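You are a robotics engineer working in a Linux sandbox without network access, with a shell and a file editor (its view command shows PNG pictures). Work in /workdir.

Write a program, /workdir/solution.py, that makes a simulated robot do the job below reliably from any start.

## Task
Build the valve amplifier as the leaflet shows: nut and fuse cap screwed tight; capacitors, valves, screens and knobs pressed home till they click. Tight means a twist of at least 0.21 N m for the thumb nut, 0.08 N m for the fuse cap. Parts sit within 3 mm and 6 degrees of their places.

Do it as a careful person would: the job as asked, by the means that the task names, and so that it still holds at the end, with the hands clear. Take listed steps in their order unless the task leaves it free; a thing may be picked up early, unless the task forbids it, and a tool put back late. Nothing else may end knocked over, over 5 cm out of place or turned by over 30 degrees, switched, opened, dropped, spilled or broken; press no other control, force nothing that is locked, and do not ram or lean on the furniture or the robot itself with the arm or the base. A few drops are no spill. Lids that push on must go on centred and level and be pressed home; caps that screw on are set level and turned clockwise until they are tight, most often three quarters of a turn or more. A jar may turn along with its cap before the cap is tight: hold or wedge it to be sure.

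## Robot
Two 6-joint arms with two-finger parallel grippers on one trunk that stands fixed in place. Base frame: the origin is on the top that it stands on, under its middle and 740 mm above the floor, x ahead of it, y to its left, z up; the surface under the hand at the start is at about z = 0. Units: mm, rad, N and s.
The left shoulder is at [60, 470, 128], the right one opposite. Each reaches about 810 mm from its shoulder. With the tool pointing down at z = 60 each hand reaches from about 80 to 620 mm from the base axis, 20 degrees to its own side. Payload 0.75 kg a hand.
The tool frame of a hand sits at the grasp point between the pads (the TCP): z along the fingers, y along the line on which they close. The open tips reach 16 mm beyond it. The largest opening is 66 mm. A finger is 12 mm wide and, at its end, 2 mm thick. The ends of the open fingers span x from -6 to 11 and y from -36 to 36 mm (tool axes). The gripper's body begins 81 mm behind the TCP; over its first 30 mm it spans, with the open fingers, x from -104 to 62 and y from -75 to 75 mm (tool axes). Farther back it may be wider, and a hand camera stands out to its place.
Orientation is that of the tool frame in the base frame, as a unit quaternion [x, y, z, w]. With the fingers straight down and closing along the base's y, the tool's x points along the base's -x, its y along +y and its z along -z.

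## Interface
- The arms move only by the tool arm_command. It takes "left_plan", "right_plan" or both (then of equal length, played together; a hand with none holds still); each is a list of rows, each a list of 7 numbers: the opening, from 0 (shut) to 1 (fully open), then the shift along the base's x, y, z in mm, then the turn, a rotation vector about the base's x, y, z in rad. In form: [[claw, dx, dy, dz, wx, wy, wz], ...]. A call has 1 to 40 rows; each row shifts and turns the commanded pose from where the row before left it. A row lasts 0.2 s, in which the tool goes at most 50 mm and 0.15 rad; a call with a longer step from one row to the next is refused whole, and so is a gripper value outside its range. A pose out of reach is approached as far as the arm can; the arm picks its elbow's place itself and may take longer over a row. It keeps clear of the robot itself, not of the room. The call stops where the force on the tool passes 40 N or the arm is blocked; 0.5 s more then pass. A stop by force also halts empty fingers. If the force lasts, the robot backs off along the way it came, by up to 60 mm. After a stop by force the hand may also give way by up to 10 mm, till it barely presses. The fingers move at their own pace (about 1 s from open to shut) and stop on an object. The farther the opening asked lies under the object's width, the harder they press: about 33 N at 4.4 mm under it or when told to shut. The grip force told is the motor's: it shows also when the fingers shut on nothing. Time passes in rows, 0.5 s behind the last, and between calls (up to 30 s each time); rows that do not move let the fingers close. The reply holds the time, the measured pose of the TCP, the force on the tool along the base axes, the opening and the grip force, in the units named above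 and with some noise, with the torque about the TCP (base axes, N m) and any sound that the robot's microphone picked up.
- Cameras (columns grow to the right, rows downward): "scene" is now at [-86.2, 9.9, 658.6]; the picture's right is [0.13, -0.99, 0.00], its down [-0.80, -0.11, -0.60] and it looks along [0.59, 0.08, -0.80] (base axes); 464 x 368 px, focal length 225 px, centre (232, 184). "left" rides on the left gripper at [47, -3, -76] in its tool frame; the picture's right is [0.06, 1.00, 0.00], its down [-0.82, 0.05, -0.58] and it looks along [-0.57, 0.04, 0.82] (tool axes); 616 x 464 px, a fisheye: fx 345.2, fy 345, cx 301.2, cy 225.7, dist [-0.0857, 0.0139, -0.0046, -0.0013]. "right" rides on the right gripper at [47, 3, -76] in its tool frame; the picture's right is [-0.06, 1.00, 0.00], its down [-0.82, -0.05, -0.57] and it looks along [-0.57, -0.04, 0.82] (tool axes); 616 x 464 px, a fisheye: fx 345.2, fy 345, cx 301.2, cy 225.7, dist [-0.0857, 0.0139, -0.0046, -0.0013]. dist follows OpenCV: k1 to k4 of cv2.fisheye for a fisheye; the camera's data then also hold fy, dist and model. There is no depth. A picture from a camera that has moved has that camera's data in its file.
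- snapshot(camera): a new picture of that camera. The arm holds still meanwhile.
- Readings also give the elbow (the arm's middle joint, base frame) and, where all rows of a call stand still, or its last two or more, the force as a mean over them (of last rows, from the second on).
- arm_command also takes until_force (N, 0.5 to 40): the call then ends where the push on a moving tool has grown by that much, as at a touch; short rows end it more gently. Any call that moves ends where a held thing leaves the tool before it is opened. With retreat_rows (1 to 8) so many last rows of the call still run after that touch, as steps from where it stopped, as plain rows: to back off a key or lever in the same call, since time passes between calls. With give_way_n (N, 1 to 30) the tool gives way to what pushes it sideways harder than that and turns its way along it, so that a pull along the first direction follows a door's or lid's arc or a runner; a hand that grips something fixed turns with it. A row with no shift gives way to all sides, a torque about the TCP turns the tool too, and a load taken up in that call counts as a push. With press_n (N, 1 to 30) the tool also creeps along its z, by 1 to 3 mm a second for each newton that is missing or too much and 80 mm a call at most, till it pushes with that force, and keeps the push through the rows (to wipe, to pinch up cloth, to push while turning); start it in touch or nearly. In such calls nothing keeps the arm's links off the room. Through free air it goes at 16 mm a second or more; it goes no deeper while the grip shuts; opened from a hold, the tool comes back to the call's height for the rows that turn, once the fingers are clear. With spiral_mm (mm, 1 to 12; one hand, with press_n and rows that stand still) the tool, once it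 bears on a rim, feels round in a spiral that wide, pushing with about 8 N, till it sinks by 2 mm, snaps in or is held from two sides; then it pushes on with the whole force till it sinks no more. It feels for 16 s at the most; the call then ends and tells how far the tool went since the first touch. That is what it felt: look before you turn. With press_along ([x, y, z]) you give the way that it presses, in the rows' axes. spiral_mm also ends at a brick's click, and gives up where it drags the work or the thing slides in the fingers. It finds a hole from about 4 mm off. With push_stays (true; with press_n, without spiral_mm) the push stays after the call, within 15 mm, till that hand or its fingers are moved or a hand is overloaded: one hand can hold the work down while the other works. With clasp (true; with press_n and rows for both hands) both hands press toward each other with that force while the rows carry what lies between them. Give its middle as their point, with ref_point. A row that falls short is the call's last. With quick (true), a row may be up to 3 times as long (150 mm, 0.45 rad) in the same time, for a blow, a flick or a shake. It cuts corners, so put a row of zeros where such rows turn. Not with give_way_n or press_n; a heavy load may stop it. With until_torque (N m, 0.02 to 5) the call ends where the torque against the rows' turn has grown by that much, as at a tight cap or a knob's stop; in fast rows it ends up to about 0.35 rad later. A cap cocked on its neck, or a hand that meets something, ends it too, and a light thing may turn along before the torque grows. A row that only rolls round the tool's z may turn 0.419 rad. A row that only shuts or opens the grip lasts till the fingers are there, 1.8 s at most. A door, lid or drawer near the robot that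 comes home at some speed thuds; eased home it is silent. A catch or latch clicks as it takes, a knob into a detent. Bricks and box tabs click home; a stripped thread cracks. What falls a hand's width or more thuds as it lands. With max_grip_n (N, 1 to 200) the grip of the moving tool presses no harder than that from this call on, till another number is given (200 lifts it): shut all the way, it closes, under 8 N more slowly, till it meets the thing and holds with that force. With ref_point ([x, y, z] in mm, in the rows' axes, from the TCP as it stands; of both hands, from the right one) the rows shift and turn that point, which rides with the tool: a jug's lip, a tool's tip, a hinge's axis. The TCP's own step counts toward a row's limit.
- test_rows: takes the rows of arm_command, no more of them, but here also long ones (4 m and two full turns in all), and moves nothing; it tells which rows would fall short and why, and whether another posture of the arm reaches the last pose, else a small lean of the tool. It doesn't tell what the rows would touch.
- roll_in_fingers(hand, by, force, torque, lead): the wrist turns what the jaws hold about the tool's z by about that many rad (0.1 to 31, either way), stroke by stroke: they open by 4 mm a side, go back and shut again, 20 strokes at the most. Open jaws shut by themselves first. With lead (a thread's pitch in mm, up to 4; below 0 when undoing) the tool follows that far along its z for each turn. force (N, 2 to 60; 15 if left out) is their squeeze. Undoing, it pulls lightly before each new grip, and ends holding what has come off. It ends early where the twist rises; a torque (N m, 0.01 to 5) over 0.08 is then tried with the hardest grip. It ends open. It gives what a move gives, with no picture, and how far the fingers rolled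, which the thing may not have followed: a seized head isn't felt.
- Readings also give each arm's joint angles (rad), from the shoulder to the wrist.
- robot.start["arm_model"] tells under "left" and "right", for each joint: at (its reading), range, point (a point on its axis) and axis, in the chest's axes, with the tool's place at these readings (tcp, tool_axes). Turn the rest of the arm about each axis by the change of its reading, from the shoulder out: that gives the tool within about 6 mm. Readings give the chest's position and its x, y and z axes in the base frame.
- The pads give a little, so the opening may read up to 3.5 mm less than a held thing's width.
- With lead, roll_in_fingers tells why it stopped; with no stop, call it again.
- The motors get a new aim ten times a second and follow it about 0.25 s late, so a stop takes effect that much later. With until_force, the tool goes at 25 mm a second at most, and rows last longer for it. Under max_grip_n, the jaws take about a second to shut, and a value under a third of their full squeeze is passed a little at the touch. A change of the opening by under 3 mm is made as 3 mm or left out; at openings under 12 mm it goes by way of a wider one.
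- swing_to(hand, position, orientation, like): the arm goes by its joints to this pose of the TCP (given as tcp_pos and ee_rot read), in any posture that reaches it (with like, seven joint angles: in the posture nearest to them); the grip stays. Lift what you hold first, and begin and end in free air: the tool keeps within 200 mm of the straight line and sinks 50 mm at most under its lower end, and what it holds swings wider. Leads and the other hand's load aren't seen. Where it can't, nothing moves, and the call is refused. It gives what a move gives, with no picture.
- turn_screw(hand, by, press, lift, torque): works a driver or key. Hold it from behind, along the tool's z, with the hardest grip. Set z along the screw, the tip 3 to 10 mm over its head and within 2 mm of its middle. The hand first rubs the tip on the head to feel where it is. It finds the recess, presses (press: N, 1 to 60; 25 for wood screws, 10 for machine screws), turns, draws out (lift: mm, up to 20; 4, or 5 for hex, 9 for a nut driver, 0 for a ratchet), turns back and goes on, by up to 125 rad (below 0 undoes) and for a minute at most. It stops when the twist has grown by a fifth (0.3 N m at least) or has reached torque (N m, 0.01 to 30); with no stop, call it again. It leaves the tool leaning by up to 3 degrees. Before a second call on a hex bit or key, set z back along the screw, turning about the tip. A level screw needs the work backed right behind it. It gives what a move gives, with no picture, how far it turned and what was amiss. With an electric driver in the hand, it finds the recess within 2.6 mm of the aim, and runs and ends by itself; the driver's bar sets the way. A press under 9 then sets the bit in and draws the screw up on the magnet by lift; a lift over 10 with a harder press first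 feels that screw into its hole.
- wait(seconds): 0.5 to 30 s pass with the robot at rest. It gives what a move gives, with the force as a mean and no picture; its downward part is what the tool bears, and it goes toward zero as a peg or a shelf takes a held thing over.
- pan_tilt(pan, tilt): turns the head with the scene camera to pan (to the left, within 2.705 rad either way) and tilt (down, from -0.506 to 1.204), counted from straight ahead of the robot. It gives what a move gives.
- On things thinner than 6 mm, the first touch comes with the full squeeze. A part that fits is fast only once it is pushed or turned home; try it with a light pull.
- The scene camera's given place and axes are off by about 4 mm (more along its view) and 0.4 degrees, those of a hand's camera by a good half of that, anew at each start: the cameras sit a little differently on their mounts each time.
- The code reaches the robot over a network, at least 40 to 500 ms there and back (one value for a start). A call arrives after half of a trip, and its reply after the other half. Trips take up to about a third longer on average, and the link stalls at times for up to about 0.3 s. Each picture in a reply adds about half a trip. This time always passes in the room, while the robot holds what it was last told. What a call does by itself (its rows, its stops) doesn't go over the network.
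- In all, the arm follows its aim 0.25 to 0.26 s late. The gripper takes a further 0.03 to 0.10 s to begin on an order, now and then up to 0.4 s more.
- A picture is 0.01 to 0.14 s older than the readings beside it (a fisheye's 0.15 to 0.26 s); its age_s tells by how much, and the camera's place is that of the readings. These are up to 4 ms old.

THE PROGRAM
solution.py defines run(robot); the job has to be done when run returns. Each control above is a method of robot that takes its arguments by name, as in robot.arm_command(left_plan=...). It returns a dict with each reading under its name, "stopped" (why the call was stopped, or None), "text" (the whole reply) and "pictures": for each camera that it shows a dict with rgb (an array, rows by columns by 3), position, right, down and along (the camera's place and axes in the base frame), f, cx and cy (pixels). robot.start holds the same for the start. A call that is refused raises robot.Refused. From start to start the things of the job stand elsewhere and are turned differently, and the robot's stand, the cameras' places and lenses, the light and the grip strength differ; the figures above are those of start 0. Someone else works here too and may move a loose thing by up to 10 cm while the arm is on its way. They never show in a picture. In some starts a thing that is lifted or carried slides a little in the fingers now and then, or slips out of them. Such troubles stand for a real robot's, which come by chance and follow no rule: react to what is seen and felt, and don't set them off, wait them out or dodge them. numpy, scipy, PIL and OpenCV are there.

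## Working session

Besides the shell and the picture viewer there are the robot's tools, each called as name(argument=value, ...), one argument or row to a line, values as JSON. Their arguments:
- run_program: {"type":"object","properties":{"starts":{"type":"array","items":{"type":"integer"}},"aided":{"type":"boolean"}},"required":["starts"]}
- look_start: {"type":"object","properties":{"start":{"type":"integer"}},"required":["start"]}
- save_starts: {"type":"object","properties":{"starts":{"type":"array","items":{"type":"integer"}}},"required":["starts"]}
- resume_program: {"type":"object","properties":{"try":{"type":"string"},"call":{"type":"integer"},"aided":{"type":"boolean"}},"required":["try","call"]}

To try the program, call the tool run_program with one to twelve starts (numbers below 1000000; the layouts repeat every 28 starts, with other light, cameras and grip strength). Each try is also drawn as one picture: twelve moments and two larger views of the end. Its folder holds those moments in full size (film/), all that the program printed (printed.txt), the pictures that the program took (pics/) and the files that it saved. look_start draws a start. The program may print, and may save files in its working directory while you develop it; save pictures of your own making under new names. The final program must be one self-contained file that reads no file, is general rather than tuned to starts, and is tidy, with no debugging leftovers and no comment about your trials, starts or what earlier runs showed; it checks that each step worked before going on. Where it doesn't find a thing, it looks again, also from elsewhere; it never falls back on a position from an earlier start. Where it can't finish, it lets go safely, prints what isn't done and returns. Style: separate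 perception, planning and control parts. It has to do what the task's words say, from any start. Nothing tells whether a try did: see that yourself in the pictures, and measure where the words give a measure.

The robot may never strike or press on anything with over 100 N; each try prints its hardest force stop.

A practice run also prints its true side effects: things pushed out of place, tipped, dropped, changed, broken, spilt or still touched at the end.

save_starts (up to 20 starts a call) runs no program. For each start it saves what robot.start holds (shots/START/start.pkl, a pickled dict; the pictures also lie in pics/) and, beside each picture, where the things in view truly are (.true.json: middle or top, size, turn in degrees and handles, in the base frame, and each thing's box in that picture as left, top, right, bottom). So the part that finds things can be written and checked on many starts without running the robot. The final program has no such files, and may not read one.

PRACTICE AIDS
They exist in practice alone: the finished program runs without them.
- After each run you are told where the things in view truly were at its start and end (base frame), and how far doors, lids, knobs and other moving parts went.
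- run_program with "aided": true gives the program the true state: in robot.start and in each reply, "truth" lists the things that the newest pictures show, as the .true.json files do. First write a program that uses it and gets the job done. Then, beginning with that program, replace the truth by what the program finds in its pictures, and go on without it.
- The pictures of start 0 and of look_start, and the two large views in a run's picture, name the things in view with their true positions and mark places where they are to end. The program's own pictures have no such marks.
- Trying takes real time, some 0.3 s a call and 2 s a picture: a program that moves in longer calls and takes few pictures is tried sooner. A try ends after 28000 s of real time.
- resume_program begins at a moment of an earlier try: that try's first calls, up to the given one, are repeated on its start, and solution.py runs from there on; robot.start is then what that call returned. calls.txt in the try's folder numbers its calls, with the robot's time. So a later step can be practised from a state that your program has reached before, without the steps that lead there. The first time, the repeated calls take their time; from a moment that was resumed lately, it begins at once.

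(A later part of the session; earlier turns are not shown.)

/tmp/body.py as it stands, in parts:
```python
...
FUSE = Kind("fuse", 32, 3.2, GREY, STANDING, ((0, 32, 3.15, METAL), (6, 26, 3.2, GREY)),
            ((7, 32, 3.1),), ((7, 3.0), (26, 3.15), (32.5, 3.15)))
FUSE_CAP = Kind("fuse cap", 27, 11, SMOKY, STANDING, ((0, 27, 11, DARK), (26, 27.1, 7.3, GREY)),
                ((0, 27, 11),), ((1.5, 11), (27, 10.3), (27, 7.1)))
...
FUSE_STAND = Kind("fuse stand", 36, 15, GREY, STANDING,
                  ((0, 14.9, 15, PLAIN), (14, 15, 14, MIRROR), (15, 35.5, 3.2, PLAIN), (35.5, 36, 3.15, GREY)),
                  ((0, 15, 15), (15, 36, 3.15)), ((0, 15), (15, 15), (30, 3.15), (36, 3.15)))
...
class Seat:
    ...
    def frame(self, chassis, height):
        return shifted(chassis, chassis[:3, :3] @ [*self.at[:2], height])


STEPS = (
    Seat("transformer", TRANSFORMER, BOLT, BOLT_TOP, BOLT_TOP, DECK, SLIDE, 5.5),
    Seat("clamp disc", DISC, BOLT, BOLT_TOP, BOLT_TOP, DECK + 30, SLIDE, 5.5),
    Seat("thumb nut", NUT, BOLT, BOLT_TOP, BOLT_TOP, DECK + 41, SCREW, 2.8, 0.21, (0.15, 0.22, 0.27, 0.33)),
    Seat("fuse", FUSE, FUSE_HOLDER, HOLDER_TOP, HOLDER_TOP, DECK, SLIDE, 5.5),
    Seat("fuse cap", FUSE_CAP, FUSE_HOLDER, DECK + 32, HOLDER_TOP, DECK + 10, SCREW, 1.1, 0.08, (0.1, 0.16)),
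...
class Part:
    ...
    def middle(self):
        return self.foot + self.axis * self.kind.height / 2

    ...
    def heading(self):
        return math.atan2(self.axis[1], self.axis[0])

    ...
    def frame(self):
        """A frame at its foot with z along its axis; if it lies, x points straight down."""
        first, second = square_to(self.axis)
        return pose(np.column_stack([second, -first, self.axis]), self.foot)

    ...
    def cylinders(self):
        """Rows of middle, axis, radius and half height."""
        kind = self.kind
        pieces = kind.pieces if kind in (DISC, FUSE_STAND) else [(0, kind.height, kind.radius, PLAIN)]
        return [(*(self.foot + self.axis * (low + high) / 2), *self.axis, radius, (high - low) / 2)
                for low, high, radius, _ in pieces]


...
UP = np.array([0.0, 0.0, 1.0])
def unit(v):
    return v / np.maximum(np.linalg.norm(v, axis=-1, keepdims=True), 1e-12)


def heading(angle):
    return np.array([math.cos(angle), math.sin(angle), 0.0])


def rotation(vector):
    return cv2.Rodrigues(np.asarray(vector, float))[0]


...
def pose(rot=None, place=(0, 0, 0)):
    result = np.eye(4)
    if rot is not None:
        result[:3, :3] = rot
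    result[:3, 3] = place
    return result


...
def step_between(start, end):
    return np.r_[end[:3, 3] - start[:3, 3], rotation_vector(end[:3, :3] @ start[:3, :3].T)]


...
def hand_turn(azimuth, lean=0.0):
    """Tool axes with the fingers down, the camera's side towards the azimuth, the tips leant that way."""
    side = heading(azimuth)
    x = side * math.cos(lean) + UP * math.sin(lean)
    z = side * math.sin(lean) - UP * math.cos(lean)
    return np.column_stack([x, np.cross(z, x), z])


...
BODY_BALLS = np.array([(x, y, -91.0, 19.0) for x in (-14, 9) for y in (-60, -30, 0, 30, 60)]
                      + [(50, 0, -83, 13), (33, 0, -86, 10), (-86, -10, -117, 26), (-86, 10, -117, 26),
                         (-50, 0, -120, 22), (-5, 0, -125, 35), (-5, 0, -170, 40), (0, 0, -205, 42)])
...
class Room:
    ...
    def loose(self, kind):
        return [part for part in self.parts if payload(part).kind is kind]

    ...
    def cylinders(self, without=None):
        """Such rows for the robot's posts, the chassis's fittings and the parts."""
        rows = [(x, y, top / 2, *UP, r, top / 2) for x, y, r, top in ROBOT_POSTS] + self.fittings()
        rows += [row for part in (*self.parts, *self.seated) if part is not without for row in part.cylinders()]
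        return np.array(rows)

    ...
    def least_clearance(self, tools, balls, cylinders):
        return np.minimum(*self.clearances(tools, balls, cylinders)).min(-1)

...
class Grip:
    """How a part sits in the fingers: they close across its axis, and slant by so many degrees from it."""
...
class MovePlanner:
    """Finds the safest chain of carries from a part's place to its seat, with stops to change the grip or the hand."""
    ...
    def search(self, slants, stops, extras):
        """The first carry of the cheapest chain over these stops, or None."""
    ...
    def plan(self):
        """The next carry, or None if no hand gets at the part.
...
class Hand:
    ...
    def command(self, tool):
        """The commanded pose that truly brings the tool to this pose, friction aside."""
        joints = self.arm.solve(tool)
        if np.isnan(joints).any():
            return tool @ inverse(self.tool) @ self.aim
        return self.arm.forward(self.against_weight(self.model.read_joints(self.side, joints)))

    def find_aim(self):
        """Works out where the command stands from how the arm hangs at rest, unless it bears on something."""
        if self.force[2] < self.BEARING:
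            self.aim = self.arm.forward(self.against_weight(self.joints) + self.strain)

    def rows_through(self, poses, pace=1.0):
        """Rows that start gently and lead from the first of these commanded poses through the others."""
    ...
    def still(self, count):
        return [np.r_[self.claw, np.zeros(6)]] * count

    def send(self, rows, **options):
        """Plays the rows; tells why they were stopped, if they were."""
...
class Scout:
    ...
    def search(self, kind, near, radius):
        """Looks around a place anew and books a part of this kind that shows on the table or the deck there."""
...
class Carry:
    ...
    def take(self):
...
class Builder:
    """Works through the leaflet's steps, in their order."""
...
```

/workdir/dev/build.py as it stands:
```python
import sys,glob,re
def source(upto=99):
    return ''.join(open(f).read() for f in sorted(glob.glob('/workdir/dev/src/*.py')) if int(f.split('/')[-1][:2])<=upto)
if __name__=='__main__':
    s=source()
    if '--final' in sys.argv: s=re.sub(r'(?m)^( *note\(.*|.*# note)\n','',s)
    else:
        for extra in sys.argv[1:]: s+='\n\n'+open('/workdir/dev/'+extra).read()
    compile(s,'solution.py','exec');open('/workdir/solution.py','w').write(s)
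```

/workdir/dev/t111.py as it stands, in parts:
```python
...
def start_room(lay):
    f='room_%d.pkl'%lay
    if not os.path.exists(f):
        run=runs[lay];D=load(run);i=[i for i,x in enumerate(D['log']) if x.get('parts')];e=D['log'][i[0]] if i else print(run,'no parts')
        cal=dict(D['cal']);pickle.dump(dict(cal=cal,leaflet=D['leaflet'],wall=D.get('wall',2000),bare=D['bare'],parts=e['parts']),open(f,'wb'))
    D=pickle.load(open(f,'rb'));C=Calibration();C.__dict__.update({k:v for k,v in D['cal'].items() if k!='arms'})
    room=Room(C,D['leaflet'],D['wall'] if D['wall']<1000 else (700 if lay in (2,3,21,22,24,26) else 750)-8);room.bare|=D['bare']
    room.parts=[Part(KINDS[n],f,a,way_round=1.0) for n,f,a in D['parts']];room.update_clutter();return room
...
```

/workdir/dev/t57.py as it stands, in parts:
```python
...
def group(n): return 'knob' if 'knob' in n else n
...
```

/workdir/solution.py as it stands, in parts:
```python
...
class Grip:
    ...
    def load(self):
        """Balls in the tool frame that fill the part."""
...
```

run_program(
  starts=[467],
  aided=true,
)

```text
start 467: the program ran to its end; ended at 28 s after 193 calls; force stops 0; side effects: none; picture: runs/041_start467/film.png
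truly, at the start (base frame, mm): amplifier chassis middle [195.0, 196.0, 46.0], turned 0.0 degrees; ring transformer middle [310.0, 609.0, 15.0], turned 12.0 degrees; clamp disc middle [506.0, 530.0, 6.0], turned 101.0 degrees; fuse middle [307.0, 41.0, 20.0], turned -81.0 degrees; thumb nut middle [350.0, -87.0, 7.0], turned 32.0 degrees; blue capacitor middle [475.0, 233.0, 15.0], turned 58.0 degrees; blue capacitor middle [455.0, -27.0, 15.0], turned 12.0 degrees; red rectifier valve middle [553.0, -98.0, 13.0], turned 120.0 degrees; large black valve middle [359.0, 462.0, 16.0], turned -65.0 degrees; large black valve middle [445.0, 303.0, 16.0], turned 20.0 degrees; small green valve middle [290.0, 458.0, 10.0], turned -123.0 degrees; valve screen middle [370.0, -189.0, 15.0], turned 75.0 degrees; small green valve middle [459.0, 96.0, 10.0], turned 75.0 degrees; valve screen middle [503.0, 444.0, 15.0], turned 47.0 degrees; small green valve middle [419.0, 579.0, 10.0], turned -54.0 degrees; valve screen middle [232.0, 31.0, 15.0], turned -145.0 degrees
truly, at the end (base frame, mm): amplifier chassis middle [195.0, 196.0, 46.0], turned 0.0 degrees; ring transformer middle [310.0, 609.0, 15.0], turned 12.0 degrees; clamp disc middle [506.0, 530.0, 6.0], turned 101.0 degrees; fuse middle [307.0, 41.0, 20.0], turned -81.0 degrees; thumb nut middle [350.0, -87.0, 7.0], turned 32.0 degrees; blue capacitor middle [475.0, 233.0, 15.0], turned 58.0 degrees; blue capacitor middle [455.0, -27.0, 15.0], turned 12.0 degrees; red rectifier valve middle [553.0, -98.0, 13.0], turned 120.0 degrees; large black valve middle [359.0, 462.0, 16.0], turned -65.0 degrees; large black valve middle [445.0, 303.0, 16.0], turned 20.0 degrees; small green valve middle [290.0, 458.0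, 10.0], turned -123.0 degrees; valve screen middle [370.0, -189.0, 15.0], turned 75.0 degrees; small green valve middle [459.0, 96.0, 10.0], turned 75.0 degrees; valve screen middle [503.0, 444.0, 15.0], turned 47.0 degrees; small green valve middle [419.0, 579.0, 10.0], turned -54.0 degrees; valve screen middle [232.0, 31.0, 15.0], turned -145.0 degrees
57 27 fs 147 ease 0.61 z [-0.8 -0.3] [-0.1  0.3  2.4  0.2  1.4  0.1] | BODY
[170, 440] 57 28 fs 143 ease 0.59 z [-0.7 -0.4] [-0.2  0.3  2.4  0.3  1.4  0.1] | BODY
[170, 440] 57 29 fs 135 ease 0.56 z [-0.7 -0.5] [-0.3  0.3  2.4  0.3  1.4  0.1] | BODY
[170, 440] 57 30 fs 125 ease 0.53 z [-0.6 -0.6] [-0.4  0.3  2.5  0.3  1.4  0.2] | BODY
[170, 440] 57 31 fs 114 ease 0.50 z [-0.5 -0.7] [-0.5  0.2  2.5  0.4  1.4  0.2] | BODY
[170, 440] 57 32 fs 103 ease 0.46 z [-0.4 -0.7] [-0.6  0.2  2.5  0.4  1.3  0.2] | BODY
[170, 440] 57 33 fs 91 ease 0.42 z [-0.3 -0.8] [-0.6  0.2  2.6  0.5  1.3  0.2] | BODY
[170, 440] -48 29 fs 12 ease 0.04 z [0.6 0.5] [ 1.7 -0.1  2.9 -0.6  1.1  2.8] | BODY
[170, 440] -48 30 fs 21 ease 0.04 z [0.5 0.5] [ 1.6 -0.1  2.9 -0.6  1.1  2.8] | BODY
[170, 440] -48 31 fs 32 ease 0.03 z [0.5 0.6] [ 1.5 -0.1  2.8 -0.6  1.2  2.8] | BODY
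[170, 440] -48 32 fs 43 ease 0.03 z [0.4 0.6] [ 1.4 -0.   2.8 -0.6  1.2  2.9] | BODY
[170, 440] -48 33 fs 55 ease 0.02 z [0.3 0.7] [ 1.3 -0.   2.7 -0.5  1.2  2.9] | BODY
[170, 440] -48 34 fs 66 ease 0.01 z [0.2 0.7] [ 1.2  0.   2.7 -0.5  1.2  2.9] | BODY
[170, 440] -48 35 fs 78 ease -0.00 z [0.1 0.7] [ 1.1  0.   2.6 -0.4  1.2  2.9] | BODY
[170, 440] -48 36 fs 89 ease -0.02 z [0.  0.7] [ 1.   0.1  2.6 -0.4  1.3  2.9] | BODY
[170, 440] -48 37 fs 99 ease -0.04 z [-0.1  0.7] [ 1.   0.1  2.6 -0.4  1.3  2.9] | BODY
[170, 440] -48 38 fs 103 ease -0.05 z [-0.2  0.7] [ 0.9  0.1  2.5 -0.3  1.3  2.9] | BODY
[170, 440] -48 39 fs 107 ease -0.08 z [-0.3  0.7] [ 0.8  0.1  2.5 -0.3  1.3  3. ] | BODY
[170, 440] -48 40 fs 111 ease -0.10 z [-0.4  0.6] [ 0.7  0.1  2.5 -0.2  1.3  3. ] | BODY
[170, 440] -55 29 fs 12 ease -0.09 z [0.7 0.5] [ 1.8  0.   2.9 -0.6  1.1  3. ] | BODY
[170, 440] -55 30 fs 24 ease -0.08 z [0.6 0.6] [ 1.6  0.   2.8 -0.6  1.2  3. ] | BODY
[170, 440] -55 31 fs 36 ease -0.07 z [0.5 0.7] [ 1.5  0.1  2.8 -0.6  1.2  2.9] | BODY
[170, 440] -55 32 fs 49 ease -0.06 z [0.4 0.7] [ 1.4  0.1  2.7 -0.6  1.2  2.9] | BODY
[170, 440] -55 33 fs 61 ease -0.06 z [0.3 0.8] [ 1.3  0.1  2.7 -0.5  1.2  2.9] | BODY
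[170, 440] -55 34 fs 73 ease -0.06 z [0.2 0.8] [ 1.2  0.1  2.6 -0.5  1.3  2.9] | BODY
[170, 440] -55 35 fs 85 ease -0.06 z [0.1 0.8] [ 1.2  0.2  2.6 -0.5  1.3  2.9] | BODY
[170, 440] -55 36 fs 97 ease -0.07 z [0.  0.8] [ 1.1  0.2  2.6 -0.4  1.3  2.9] | BODY
[170, 440] -55 37 fs 108 ease -0.08 z [-0.1  0.8] [ 1.   0.2  2.5 -0.4  1.3  3. ] | BODY
[170, 440] -55 38 fs 117 ease -0.09 z [-0.2  0.8] [ 0.9  0.2  2.5 -0.3  1.4  3. ] | BODY
```

```bash
cd /workdir/dev; cp final_040.py ../solution.py; head -4 ../runs/041_start467/printed.txt; python3 - <<'E'
import pickle,re,numpy as np
out=pickle.load(open('/workdir/runs/041_start467/body.pkl','rb'))
for foot,slant,i,T,down,text in out:
    if slant>0 and foot[0]==139: print(foot[:2],slant,i,' '.join(text.split())[:230])
E
```

```text
[139, 380] 20 12 fs 96 ease 0.33 z [0.  0.3] [ 1.1 -0.3  2.7 -0.2  1.1 -0.3] | left hand would fall short: row 1, 2, 3, 4, 5, 6, 7 (row 1: the arm would meet the robot's body; short by 24.0 mm and 0.192 rad; no clear posture reaches the last pose from here)
[139, 380] 20 13 fs 94 ease 0.34 z [-0.   0.3] [ 1.1 -0.3  2.7 -0.1  1.1 -0.3] | left hand would fall short: row 1, 2, 3, 4, 5, 6, 7 (row 1: the arm would meet the robot's body; short by 22.0 mm and 0.157 rad; no clear posture reaches the last pose from here)
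[139, 380] 20 14 fs 93 ease 0.35 z [-0.1  0.3] [ 1.  -0.3  2.6 -0.1  1.1 -0.2] | left hand would fall short: row 1, 2, 3, 4, 5, 6, 7 (row 1: the arm would meet the robot's body; short by 18.0 mm and 0.122 rad; no clear posture reaches the last pose from here)
[139, 380] 20 15 fs 92 ease 0.36 z [-0.1  0.3] [ 1.  -0.2  2.6 -0.1  1.1 -0.2] | BODY
[139, 380] 20 12 left hand would fall short: row 1, 2, 3, 4, 5, 6, 7 (row 1: the arm would meet the robot's body; short by 24.0 mm and 0.192 rad; no clear posture reaches the last pose from here)
[139, 380] 20 13 left hand would fall short: row 1, 2, 3, 4, 5, 6, 7 (row 1: the arm would meet the robot's body; short by 22.0 mm and 0.157 rad; no clear posture reaches the last pose from here)
[139, 380] 20 14 left hand would fall short: row 1, 2, 3, 4, 5, 6, 7 (row 1: the arm would meet the robot's body; short by 18.0 mm and 0.122 rad; no clear posture reaches the last pose from here)
[139, 380] 20 15 left hand would fall short: row 1, 2, 3, 4, 5, 6, 7 (row 1: the arm would meet the robot's body; short by 10.0 mm and 0.052 rad; another posture of the arm reaches the last pose)
[139, 380] 20 16 every row is in reach
[139, 380] 20 17 left hand would fall short: row 5 (row 5: the arm would meet the robot's body; short by 7.0 mm and 0.0 rad; another posture of the arm reaches the last pose)
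[139, 380] 20 24 left hand would fall short: row 1, 2, 3, 4, 5, 6, 7 (row 1: the arm would meet the robot's body; short by 26.0 mm and 0.087 rad; no clear posture reaches the last pose from here)
[139, 380] 20 25 left hand would fall short: row 1, 2, 3, 4, 5, 6, 7 (row 1: the arm would meet the robot's body; short by 28.0 mm and 0.122 rad; no clear posture reaches the last pose from here)
[139, 380] 20 26 left hand would fall short: row 1, 2, 3, 4, 5, 6, 7 (row 1: the arm would meet the robot's body; short by 29.0 mm and 0.157 rad; no clear posture reaches the last pose from here)
[139, 380] 20 27 left hand would fall short: row 1, 2, 3, 4, 5, 6, 7 (row 1: the arm would meet the robot's body; short by 30.0 mm and 0.192 rad; no clear posture reaches the last pose from here)
[139, 380] 20 28 left hand would fall short: row 1, 2, 3, 4, 5, 6, 7 (row 1: the arm would meet the robot's body; short by 30.0 mm and 0.209 rad; no clear posture reaches the last pose from here)
[139, 380] 20 29 left hand would fall short: row 1, 2, 3, 4, 5, 6, 7 (row 1: the arm would meet the robot's body; short by 31.0 mm and 0.244 rad; no clear posture reaches the last pose from here)
[139, 380] 28 12 left hand would fall short: row 1, 2, 3, 4, 5, 6, 7 (row 1: the arm would meet the robot's body; short by 24.0 mm and 0.192 rad; no clear posture reaches the last pose from here)
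[139, 380] 28 13 left hand would fall short: row 1, 2, 3, 4, 5, 6, 7 (row 1: the arm would meet the robot's body; short by 21.0 mm and 0.157 rad; no clear posture reaches the last pose from here)
[139, 380] 28 14 left hand would fall short: row 1, 2, 3, 4, 5, 6, 7 (row 1: the arm would meet the robot's body; short by 17.0 mm and 0.105 rad; no clear posture reaches the last pose from here; it does with the tool turned by [-0.122, 0.454, 0.2
[139, 380] 28 15 left hand would fall short: row 1, 2, 3, 4, 5, 6, 7 (row 1: the arm would meet the robot's body; short by 13.0 mm and 0.07 rad; another posture of the arm reaches the last pose)
[139, 380] 28 16 every row is in reach
[139, 380] 28 17 left hand would fall short: row 2, 3, 4, 5, 6, 7 (row 2: the arm would meet the robot's body; short by 4.0 mm and 0.0 rad; another posture of the arm reaches the last pose)
[139, 380] 28 24 left hand would fall short: row 1, 2, 3, 4, 5, 6, 7 (row 1: the arm would meet the robot's body; short by 25.0 mm and 0.087 rad; no clear posture reaches the last pose from here)
[139, 380] 28 25 left hand would fall short: row 1, 2, 3, 4, 5, 6, 7 (row 1: the arm would meet the robot's body; short by 28.0 mm and 0.122 rad; no clear posture reaches the last pose from here)
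[139, 380] 28 26 left hand would fall short: row 1, 2, 3, 4, 5, 6, 7 (row 1: the arm would meet the robot's body; short by 29.0 mm and 0.157 rad; no clear posture reaches the last pose from here)
[139, 380] 28 27 left hand would fall short: row 1, 2, 3, 4, 5, 6, 7 (row 1: the arm would meet the robot's body; short by 31.0 mm and 0.192 rad; no clear posture reaches the last pose from here)
[139, 380] 28 28 left hand would fall short: row 1, 2, 3, 4, 5, 6, 7 (row 1: the arm would meet the robot's body; short by 30.0 mm and 0.209 rad; no clear posture reaches the last pose from here)
[139, 380] 28 29 left hand would fall short: row 1, 2, 3, 4, 5, 6, 7 (row 1: the arm would meet the robot's body; short by 31.0 mm and 0.244 rad; no clear posture reaches the last pose from here)
[139, 380] 36 18 left hand would fall short: row 2, 3, 4, 5, 6, 7 (row 2: the arm would meet the robot's body; short by 12.0 mm and 0.0 rad; another posture of the arm reaches the last pose)
[139, 380] 36 19 left hand would fall short: row 1, 2, 3, 4, 5, 6, 7 (row 1: the arm would meet the robot's body; short by 10.0 mm and 0.017 rad; another posture of the arm reaches the last pose)
[139, 380] 36 20 left hand would fall short: row 1, 2, 3, 4, 5, 6, 7 (row 1: the arm would meet the robot's body; short by 14.0 mm and 0.017 rad; no clear posture reaches the last pose from here; it does with the tool turned by [0.122, 0.227, 0.0]
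[139, 380] 36 21 left hand would fall short: row 1, 2, 3, 4, 5, 6, 7 (row 1: the arm would meet the robot's body; short by 18.0 mm and 0.017 rad; no clear posture reaches the last pose from here)
[139, 380] 36 22 left hand would fall short: row 1, 2, 3, 4, 5, 6, 7 (row 1: the arm would meet the robot's body; short by 21.0 mm and 0.035 rad; no clear posture reaches the last pose from here)
[139, 380] 36 23 left hand would fall short: row 1, 2, 3, 4, 5, 6, 7 (row 1: the arm would meet the robot's body; short by 22.0 mm and 0.052 rad; no clear posture reaches the last pose from here)
[139, 380] 36 24 left hand would fall short: row 1, 2, 3, 4, 5, 6, 7 (row 1: the arm would meet the robot's body; short by 25.0 mm and 0.087 rad; no clear posture reaches the last pose from here)
[139, 380] 36 25 left hand would fall short: row 1, 2, 3, 4, 5, 6, 7 (row 1: the arm would meet the robot's body; short by 27.0 mm and 0.122 rad; no clear posture reaches the last pose from here)
[139, 380] 36 26 left hand would fall short: row 1, 2, 3, 4, 5, 6, 7 (row 1: the arm would meet the robot's body; short by 29.0 mm and 0.157 rad; no clear posture reaches the last pose from here)
[139, 380] 36 27 left hand would fall short: row 1, 2, 3, 4, 5, 6, 7 (row 1: the arm would meet the robot's body; short by 32.0 mm and 0.192 rad; no clear posture reaches the last pose from here)
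[139, 380] 36 28 left hand would fall short: row 1, 2, 3, 4, 5, 6, 7 (row 1: the arm would meet the robot's body; short by 33.0 mm and 0.244 rad; no clear posture reaches the last pose from here)
[139, 380] 36 29 left hand would fall short: row 1, 2, 3, 4, 5, 6, 7 (row 1: the arm would meet the robot's body; short by 34.0 mm and 0.279 rad; no clear posture reaches the last pose from here)
[139, 380] 43 18 left hand would fall short: row 1, 2, 3, 4, 5, 6, 7 (row 1: the arm would meet the robot's body; short by 4.0 mm and 0.017 rad; another posture of the arm reaches the last pose)
[139, 380] 43 19 left hand would fall short: row 1, 2, 3, 4, 5, 6, 7 (row 1: the arm would meet the robot's body; short by 10.0 mm and 0.017 rad; another posture of the arm reaches the last pose)
[139, 380] 43 20 left hand would fall short: row 1, 2, 3, 4, 5, 6, 7 (row 1: the arm would meet the robot's body; short by 14.0 mm and 0.017 rad; another posture of the arm reaches the last pose)
[139, 380] 43 21 left hand would fall short: row 1, 2, 3, 4, 5, 6, 7 (row 1: the arm would meet the robot's body; short by 17.0 mm and 0.035 rad; no clear posture reaches the last pose from here)
[139, 380] 43 22 left hand would fall short: row 1, 2, 3, 4, 5, 6, 7 (row 1: the arm would meet the robot's body; short by 19.0 mm and 0.035 rad; no clear posture reaches the last pose from here)
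[139, 380] 43 23 left hand would fall short: row 1, 2, 3, 4, 5, 6, 7 (row 1: the arm would meet the robot's body; short by 22.0 mm and 0.07 rad; no clear posture reaches the last pose from here)
[139, 380] 43 24 left hand would fall short: row 1, 2, 3, 4, 5, 6, 7 (row 1: the arm would meet the robot's body; short by 24.0 mm and 0.087 rad; no clear posture reaches the last pose from here)
[139, 380] 43 25 left hand would fall short: row 1, 2, 3, 4, 5, 6, 7 (row 1: the arm would meet the robot's body; short by 27.0 mm and 0.122 rad; no clear posture reaches the last pose from here)
[139, 380] 43 26 left hand would fall short: row 1, 2, 3, 4, 5, 6, 7 (row 1: the arm would meet the robot's body; short by 29.0 mm and 0.157 rad; no clear posture reaches the last pose from here)
[139, 380] 43 27 left hand would fall short: row 1, 2, 3, 4, 5, 6, 7 (row 1: the arm would meet the robot's body; short by 32.0 mm and 0.209 rad; no clear posture reaches the last pose from here)
[139, 380] 43 28 left hand would fall short: row 1, 2, 3, 4, 5, 6, 7 (row 1: the arm would meet the robot's body; short by 34.0 mm and 0.244 rad; no clear posture reaches the last pose from here)
[139, 380] 43 29 left hand would fall short: row 1, 2, 3, 4, 5, 6, 7 (row 1: the arm would meet the robot's body; short by 35.0 mm and 0.297 rad; no clear posture reaches the last pose from here)
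[139, 380] 50 18 left hand would fall short: row 1, 2, 3, 4, 5, 6, 7 (row 1: the arm would meet the robot's body; short by 4.0 mm and 0.017 rad; another posture of the arm reaches the last pose)
[139, 380] 50 19 left hand would fall short: row 1, 2, 3, 4, 5, 6, 7 (row 1: the arm would meet the robot's body; short by 10.0 mm and 0.035 rad; another posture of the arm reaches the last pose)
[139, 380] 50 20 left hand would fall short: row 1, 2, 3, 4, 5, 6, 7 (row 1: the arm would meet the robot's body; short by 13.0 mm and 0.035 rad; another posture of the arm reaches the last pose)
[139, 380] 50 21 left hand would fall short: row 1, 2, 3, 4, 5, 6, 7 (row 1: the arm would meet the robot's body; short by 17.0 mm and 0.052 rad; no clear posture reaches the last pose from here; it does with the tool turned by [0.314, -0.122, -0.
[139, 380] 50 22 left hand would fall short: row 1, 2, 3, 4, 5, 6, 7 (row 1: the arm would meet the robot's body; short by 19.0 mm and 0.052 rad; no clear posture reaches the last pose from here)
[139, 380] 50 23 left hand would fall short: row 1, 2, 3, 4, 5, 6, 7 (row 1: the arm would meet the robot's body; short by 22.0 mm and 0.07 rad; no clear posture reaches the last pose from here)
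[139, 380] 50 24 left hand would fall short: row 1, 2, 3, 4, 5, 6, 7 (row 1: the arm would meet the robot's body; short by 26.0 mm and 0.105 rad; no clear posture reaches the last pose from here)
[139, 380] 50 25 left hand would fall short: row 1, 2, 3, 4, 5, 6, 7 (row 1: the arm would meet the robot's body; short by 28.0 mm and 0.14 rad; no clear posture reaches the last pose from here)
[139, 380] 50 26 left hand would fall short: row 1, 2, 3, 4, 5, 6, 7 (row 1: the arm would meet the robot's body; short by 30.0 mm and 0.175 rad; no clear posture reaches the last pose from here)
[139, 380] 50 27 left hand would fall short: row 1, 2, 3, 4, 5, 6, 7 (row 1: the arm would meet the robot's body; short by 33.0 mm and 0.227 rad; no clear posture reaches the last pose from here)
[139, 380] 50 28 left hand would fall short: row 1, 2, 3, 4, 5, 6, 7 (row 1: the arm would meet the robot's body; short by 35.0 mm and 0.262 rad; no clear posture reaches the last pose from here)
[139, 380] 50 29 left hand would fall short: row 1, 2, 3, 4, 5, 6, 7 (row 1: the arm would meet the robot's body; short by 36.0 mm and 0.297 rad; no clear posture reaches the last pose from here)
[139, 380] 57 18 left hand would fall short: row 1, 2, 3, 4, 5, 6, 7 (row 1: the arm would meet the robot's body; short by 4.0 mm and 0.017 rad; another posture of the arm reaches the last pose)
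[139, 380] 57 19 left hand would fall short: row 1, 2, 3, 4, 5, 6, 7 (row 1: the arm would meet the robot's body; short by 8.0 mm and 0.035 rad; another posture of the arm reaches the last pose)
[139, 380] 57 20 left hand would fall short: row 1, 2, 3, 4, 5, 6, 7 (row 1: the arm would meet the robot's body; short by 12.0 mm and 0.052 rad; another posture of the arm reaches the last pose)
[139, 380] 57 21 left hand would fall short: row 1, 2, 3, 4, 5, 6, 7 (row 1: the arm would meet the robot's body; short by 16.0 mm and 0.052 rad; no clear posture reaches the last pose from here; it does with the tool turned by [0.14, -0.052, -0.2
[139, 380] 57 22 left hand would fall short: row 1, 2, 3, 4, 5, 6, 7 (row 1: the arm would meet the robot's body; short by 19.0 mm and 0.07 rad; no clear posture reaches the last pose from here)
[139, 380] 57 23 left hand would fall short: row 1, 2, 3, 4, 5, 6, 7 (row 1: the arm would meet the robot's body; short by 23.0 mm and 0.105 rad; no clear posture reaches the last pose from here)
[139, 380] 57 24 left hand would fall short: row 1, 2, 3, 4, 5, 6, 7 (row 1: the arm would meet the robot's body; short by 25.0 mm and 0.122 rad; no clear posture reaches the last pose from here)
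[139, 380] 57 25 left hand would fall short: row 1, 2, 3, 4, 5, 6, 7 (row 1: the arm would meet the robot's body; short by 29.0 mm and 0.157 rad; no clear posture reaches the last pose from here)
[139, 380] 57 26 left hand would fall short: row 1, 2, 3, 4, 5, 6, 7 (row 1: the arm would meet the robot's body; short by 31.0 mm and 0.192 rad; no clear posture reaches the last pose from here)
[139, 380] 57 27 left hand would fall short: row 1, 2, 3, 4, 5, 6, 7 (row 1: the arm would meet the robot's body; short by 33.0 mm and 0.244 rad; no clear posture reaches the last pose from here)
[139, 380] 57 28 left hand would fall short: row 1, 2, 3, 4, 5, 6, 7 (row 1: the arm would meet the robot's body; short by 35.0 mm and 0.279 rad; no clear posture reaches the last pose from here)
[139, 380] 57 29 left hand would fall short: row 1, 2, 3, 4, 5, 6, 7 (row 1: the arm would meet the robot's body; short by 36.0 mm and 0.314 rad; no clear posture reaches the last pose from here)
```

```bash
cd /workdir/dev; cat > dbg_body.py <<'E'
# ---- practice only: asks which stances beside the arm's foot are allowed
import re
def build(self):
    rig=self.rig;hand=rig.hands['left'];arm=hand.arm;robot=rig.robot
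    goal=pose(hand_turn(math.pi+math.radians(-25),math.radians(30)),[290,380,150])
    hand.find_aim();hand.send(hand.rows_through([hand.aim,hand.command(goal)])+hand.still(2))
    out=[]
    def probe(az,slant,rel,up,claw):
        grip=Grip(FUSE_CAP,slant);way=heading(math.radians(az));foot=arm.shoulder*[1,1,0]+way*230+UP*up
        T=pose(rotation(UP*math.radians(az+180+rel)),foot)@grip.tool
        rows=[np.r_[claw,step_between(hand.aim,T)]]+[np.r_[claw,-way*4,0,0,0]]*36
        try: text=robot.test_rows(left_plan=[r.tolist() for r in rows])['text']
        except robot.Refused as e: text='REFUSED %s'%e
        m=re.search(r'short: row (\d+)',text);n=int(m.group(1)) if m else 38
        out.append((az,slant,rel,up,claw,T,n,text))
        return '%3d%s'%(230-4*(n-2),' ' if 'body' in text else '?')
    for az in (-80,-50,-20,10):
        for slant,up,claw in ((28,0,.43),(28,60,.43),(50,0,.43))+(((28,0,.9),(28,25,.43),(0,0,.43),(10,0,.43),(20,0,.43),(36,0,.43)) if az==-50 else ()):
            print(az,slant,up,claw,' '.join(probe(az,slant,rel,up,claw) for rel in (-45,-30,-20,-12,-6,0,6,12,20,30,45)))
    pickle.dump(out,open('body.pkl','wb'))
Builder.build=build
E
python3 build.py dbg_plain.py dbg_body.py
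```

```text
(no output)
```

run_program(
  starts=[467],
  aided=true,
)

```text
start 467: the program ran to its end; ended at 27 s after 199 calls; force stops 0; side effects: none; picture: runs/042_start467/film.png
truly, at the start (base frame, mm): amplifier chassis middle [195.0, 196.0, 46.0], turned 0.0 degrees; ring transformer middle [310.0, 609.0, 15.0], turned 12.0 degrees; clamp disc middle [506.0, 530.0, 6.0], turned 101.0 degrees; fuse middle [307.0, 41.0, 20.0], turned -81.0 degrees; thumb nut middle [350.0, -87.0, 7.0], turned 32.0 degrees; blue capacitor middle [475.0, 233.0, 15.0], turned 58.0 degrees; blue capacitor middle [455.0, -27.0, 15.0], turned 12.0 degrees; red rectifier valve middle [553.0, -98.0, 13.0], turned 120.0 degrees; large black valve middle [359.0, 462.0, 16.0], turned -65.0 degrees; large black valve middle [445.0, 303.0, 16.0], turned 20.0 degrees; small green valve middle [290.0, 458.0, 10.0], turned -123.0 degrees; valve screen middle [370.0, -189.0, 15.0], turned 75.0 degrees; small green valve middle [459.0, 96.0, 10.0], turned 75.0 degrees; valve screen middle [503.0, 444.0, 15.0], turned 47.0 degrees; small green valve middle [419.0, 579.0, 10.0], turned -54.0 degrees; valve screen middle [232.0, 31.0, 15.0], turned -145.0 degrees
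truly, at the end (base frame, mm): amplifier chassis middle [195.0, 196.0, 46.0], turned 0.0 degrees; ring transformer middle [310.0, 609.0, 15.0], turned 12.0 degrees; clamp disc middle [506.0, 530.0, 6.0], turned 101.0 degrees; fuse middle [307.0, 41.0, 20.0], turned -81.0 degrees; thumb nut middle [350.0, -87.0, 7.0], turned 32.0 degrees; blue capacitor middle [475.0, 233.0, 15.0], turned 58.0 degrees; blue capacitor middle [455.0, -27.0, 15.0], turned 12.0 degrees; red rectifier valve middle [553.0, -98.0, 13.0], turned 120.0 degrees; large black valve middle [359.0, 462.0, 16.0], turned -65.0 degrees; large black valve middle [445.0, 303.0, 16.0], turned 20.0 degrees; small green valve middle [290.0, 458.0, 10.0], turned -123.0 degrees; valve screen middle [370.0, -189.0, 15.0], turned 75.0 degrees; small green valve middle [459.0, 96.0, 10.0], turned 75.0 degrees; valve screen middle [503.0, 444.0, 15.0], turned 47.0 degrees; small green valve middle [419.0, 579.0, 10.0], turned -54.0 degrees; valve screen middle [232.0, 31.0, 15.0], turned -145.0 degrees
-80 28 0 0.43 142  130  122  118  114  110  110  114  122  126  142 
-80 28 60 0.43 138  134  130  122  122  118  118  122  126  130  134 
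-80 50 0 0.43 130  118  110  106  102   98   98  102  110  118  130 
-50 28 0 0.43 138  126  118  110  114  118  122  126  130  138  150 
-50 28 60 0.43 142  134  126  122  122  126  130  134  138  142  150 
-50 50 0 0.43 122  110  102   98  102  106  110  110  118  126  138 
-50 28 0 0.9 138  126  118  110  114  118  122  126  130  138  150 
-50 28 25 0.43 142  134  126  122  122  126  130  134  138  142  150 
-50 0 0 0.43 170  150  142  134  134  138  142  150  154  166  178 
-50 10 0 0.43 154  138  130  122  122  126  134  138  142  154  166 
-50 20 0 0.43 142  130  122  114  118  118  122  126  134  142  158 
-50 36 0 0.43 130  114  106  102  106  110  114  118  122  130  142 
-20 28 0 0.43 150  138  130  126  122  118  114  114  122  126  142 
-20 28 60 0.43 150  142  138  134  130  126  122  122  126  134  142 
-20 50 0 0.43 138  126  118  114  110  106  102  102  110  118  126 
10 28 0 0.43 142  130  122  114  114  114  118  122  130  138  150 
10 28 60 0.43 138  130  126  122  118  122  126  130  138  142  146 
10 50 0 0.43 130  118  110  102   98  102  106  110  118  126  138
```

```bash
cd /workdir/dev; cp final_040.py ../solution.py; cat t111.py; cat ed.py; cat build.py
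```

```text
# planner over all layouts, with jitter
from t68 import *
import glob,os
runs={}
for d in sorted(glob.glob('/workdir/runs/0[12][4-9]_start*')):
    r=d.split('/')[-1]
    if r[:3] in('015','019','024','025'): runs[int(r.split('start')[1])%28]=r
def start_room(lay):
    f='room_%d.pkl'%lay
    if not os.path.exists(f):
        run=runs[lay];D=load(run);i=[i for i,x in enumerate(D['log']) if x.get('parts')];e=D['log'][i[0]] if i else print(run,'no parts')
        cal=dict(D['cal']);pickle.dump(dict(cal=cal,leaflet=D['leaflet'],wall=D.get('wall',2000),bare=D['bare'],parts=e['parts']),open(f,'wb'))
    D=pickle.load(open(f,'rb'));C=Calibration();C.__dict__.update({k:v for k,v in D['cal'].items() if k!='arms'})
    room=Room(C,D['leaflet'],D['wall'] if D['wall']<1000 else (700 if lay in (2,3,21,22,24,26) else 750)-8);room.bare|=D['bare']
    room.parts=[Part(KINDS[n],f,a,way_round=1.0) for n,f,a in D['parts']];room.update_clutter();return room
def chain(room,part,seat):
    w='';c=0
    for k in range(5):
        m=MovePlanner(room,part,seat,[]).plan()
        if m is None: w+='NONE';c=999;room.parts.remove(part);room.filled.append(seat);break
        arm=room.calibration.arms[m.side];c=c or m.cost
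        if lookout(room,m.side,part,m.take.tool,[]) is None: w+='(NOLOOK)'
        e=min(arm.ease(m.take.tool),arm.ease(m.leave.tool));b=room.least_clearance(m.take.tool,BODY_BALLS,room.cylinders(part))
        w+='%s%d%s%s '%(m.side[0],m.grip.slant,'(e%.2f)'%e if e<0.05 else '','(b%.0f)'%b if b<8 else '');room.parts.remove(part)
        if m.stop is None: room.filled.append(seat);break
        part=m.stop;room.parts.append(part)
    return c,w.strip()
if __name__=='__main__':
  rng=np.random.default_rng(int(sys.argv[2]))
  for lay in [l for l in range(int(sys.argv[1]),28,2) if l!=6]:
    room=start_room(lay)
    for p in room.parts:
        mid=p.middle+np.r_[rng.normal(size=2)*2.5,0];p.axis=rotation(UP*rng.normal()*0.04)@p.axis;p.foot=mid-p.axis*p.kind.height/2
    loose=list(room.parts);out=[];t=time.time();n=0
    for seat in STEPS:
        tgt=seat.frame(room.calibration.chassis,seat.home)[:3,3]
        cand=[p for p in loose if p.kind is (FUSE_STAND if seat.kind is FUSE else seat.kind)]
        if not cand: out.append(seat.name+' MISSING');room.filled.append(seat);continue
        part=min(cand,key=lambda p:np.linalg.norm(p.middle-tgt));loose.remove(part)
        c,w=chain(room,part,seat);n+=len(w.split())
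        if c>55 or '(' in w or (seat.kind is FUSE and (c>15)): out.append('%s %.0f:%s'%(seat.name,c,w))
    print(lay,'%.0fs'%(time.time()-t),n,' | '.join(out),flush=True)
def sub(f,a,b,cnt=1):
    s=open('/workdir/dev/src/'+f).read();assert a in s,(f,a);open('/workdir/dev/src/'+f,'w').write(s.replace(a,b,cnt))
def between(f,a,b,new):
    s=open('/workdir/dev/src/'+f).read();i=s.index(a);j=s.index(b,i) if b else len(s);open('/workdir/dev/src/'+f,'w').write(s[:i]+new+s[j:])
import sys,glob,re
def source(upto=99):
    return ''.join(open(f).read() for f in sorted(glob.glob('/workdir/dev/src/*.py')) if int(f.split('/')[-1][:2])<=upto)
if __name__=='__main__':
    s=source()
    if '--final' in sys.argv: s=re.sub(r'(?m)^( *note\(.*|.*# note)\n','',s)
    else:
        for extra in sys.argv[1:]: s+='\n\n'+open('/workdir/dev/'+extra).read()
    compile(s,'solution.py','exec');open('/workdir/solution.py','w').write(s)
```

```bash
cd /workdir/dev; head -12 t68.py | cut -c1-200; cat > t152.py <<'E'
# first moves for all parts near a shoulder
from t111 import *
for lay in [l for l in range(int(sys.argv[1]),28,2) if l!=6]:
    room=start_room(lay);loose=list(room.parts)
    for seat in STEPS:
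        tgt=seat.frame(room.calibration.chassis,seat.home)[:3,3]
        cand=[p for p in loose if p.kind is (FUSE_STAND if seat.kind is FUSE else seat.kind)]
        if not cand: room.filled.append(seat);continue
        part=min(cand,key=lambda p:np.linalg.norm(p.middle-tgt));loose.remove(part)
        d=min(np.linalg.norm((part.middle-a.shoulder)[:2]) for a in room.calibration.arms.values())
        if d<175:
            m=MovePlanner(room,part,seat,[]).plan()
            if m:
                T=m.take.tool;arm=room.calibration.arms[m.side];o=(T[:3,3]-arm.shoulder)[:2]
                seg=min(np.linalg.norm(o+k*T[:2,1]) for k in np.linspace(-36,36,13))
                rel=np.degrees(np.arcsin(unit(o)@unit(T[:2,1])))
                print(lay,seat.name,part.state,'d %.0f'%d,m.side,m.grip.slant,'cost %.0f seg %.0f rel %.0f body %.0f'%(m.cost,seg,rel,room.least_clearance(T,BODY_BALLS,room.cylinders(part))),m.stop and m.stop.middle.round(),flush=True)
            else: print(lay,seat.name,'NONE')
        room.parts.remove(part);room.filled.append(seat)
E
(OMP_NUM_THREADS=1 python3 t152.py 0 > a0.txt 2>&1 &  OMP_NUM_THREADS=1 python3 t152.py 1 > a1.txt 2>&1; wait); cat a0.txt a1.txt | sort -n
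```

```text
from lib import *
KINDS={k.name:k for k in (*KIT,FUSE,EMPTY_STAND)}
def state(run,call):
    D,C,room,pics=session(run);snap=[x for x in D['log'][:call] if 'parts' in x][-1]
    room.bare=D['bare'];room.parts=[Part(KINDS[n],f,a,way_round=1.0) for n,f,a in snap['parts']];room.filled=[s for s in STEPS if s.name in snap['filled']]
    room.update_clutter();return D,C,room,pics
if __name__=='__main__':
  for run,call,kind in (('019_start313',222,FUSE_CAP),('019_start318',488,GREEN_VALVE)):
    D,C,room,pics=state(run,call);part=room.loose(kind)[0];seat=STEPS[len(room.filled)]
    print(run,part.middle,part.axis,C.chassis[:2,3],room.leaflet[:2,3],room.leaflet[:2,0],'true at start',[c for k,c in true_parts(int(run[-3:])) if k is kind])
    print('furn',room.from_furniture(part.middle[None]),'clutter',room.from_clutter(part.middle[None]),[(p.kind.name,p.middle) for p in room.parts if p is not part and np.linalg.norm(p.middle-part.mid
    P=MovePlanner(room,part,seat,[])
0 V4 lying d 165 left -48 cost 17 seg 167 rel 25 body 22 [300. 300.  23.]
0 screen V3 lying d 159 left 50 cost 49 seg 128 rel 80 body 15 [180. 260.  26.]
2 transformer standing d 170 left 10 cost 3 seg 156 rel 35 body 36 None
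4 V4 lying d 137 left -142 cost 50 seg 107 rel -74 body 19 [300. 340.  10.]
9 TONE standing d 158 left 20 cost 8 seg 148 rel 31 body 36 None
11 screen V4 lying d 170 left -48 cost 17 seg 154 rel 47 body 23 [180. 260.  26.]
16 fuse cap standing d 165 left 20 cost 18 seg 168 rel 3 body 37 [180. -60.  14.]
17 V6 lying d 161 left 128 cost 37 seg 129 rel -69 body 22 [180. 260.  16.]
17 thumb nut standing d 156 right 28 cost 17 seg 160 rel -1 body 33 [220. -60.   7.]
17 transformer standing d 155 left 20 cost 7 seg 140 rel -39 body 34 None
19 fuse cap standing d 120 left 36 cost 27 seg 114 rel -31 body 18 [300. 380.  14.]
20 TONE standing d 151 left 20 cost 9 seg 137 rel 38 body 31 None
20 V5 lying d 167 left -61 cost 19 seg 160 rel -36 body 29 [ 140. -180.   40.]
23 V5 lying d 169 left 105 cost 34 seg 155 rel 26 body 23 [380. 140.  16.]
24 TONE standing d 142 left 28 cost 12 seg 147 rel -9 body 27 None
25 V5 lying d 148 left 128 cost 33 seg 133 rel 33 body 34 [260. 620.  16.]
27 V5 lying d 156 left -61 cost 19 seg 170 rel 2 body 17 [300. 340.  40.]
27 screen V4 lying d 153 left -61 cost 17 seg 157 rel 19 body 28 [340. 340.  26.]
```

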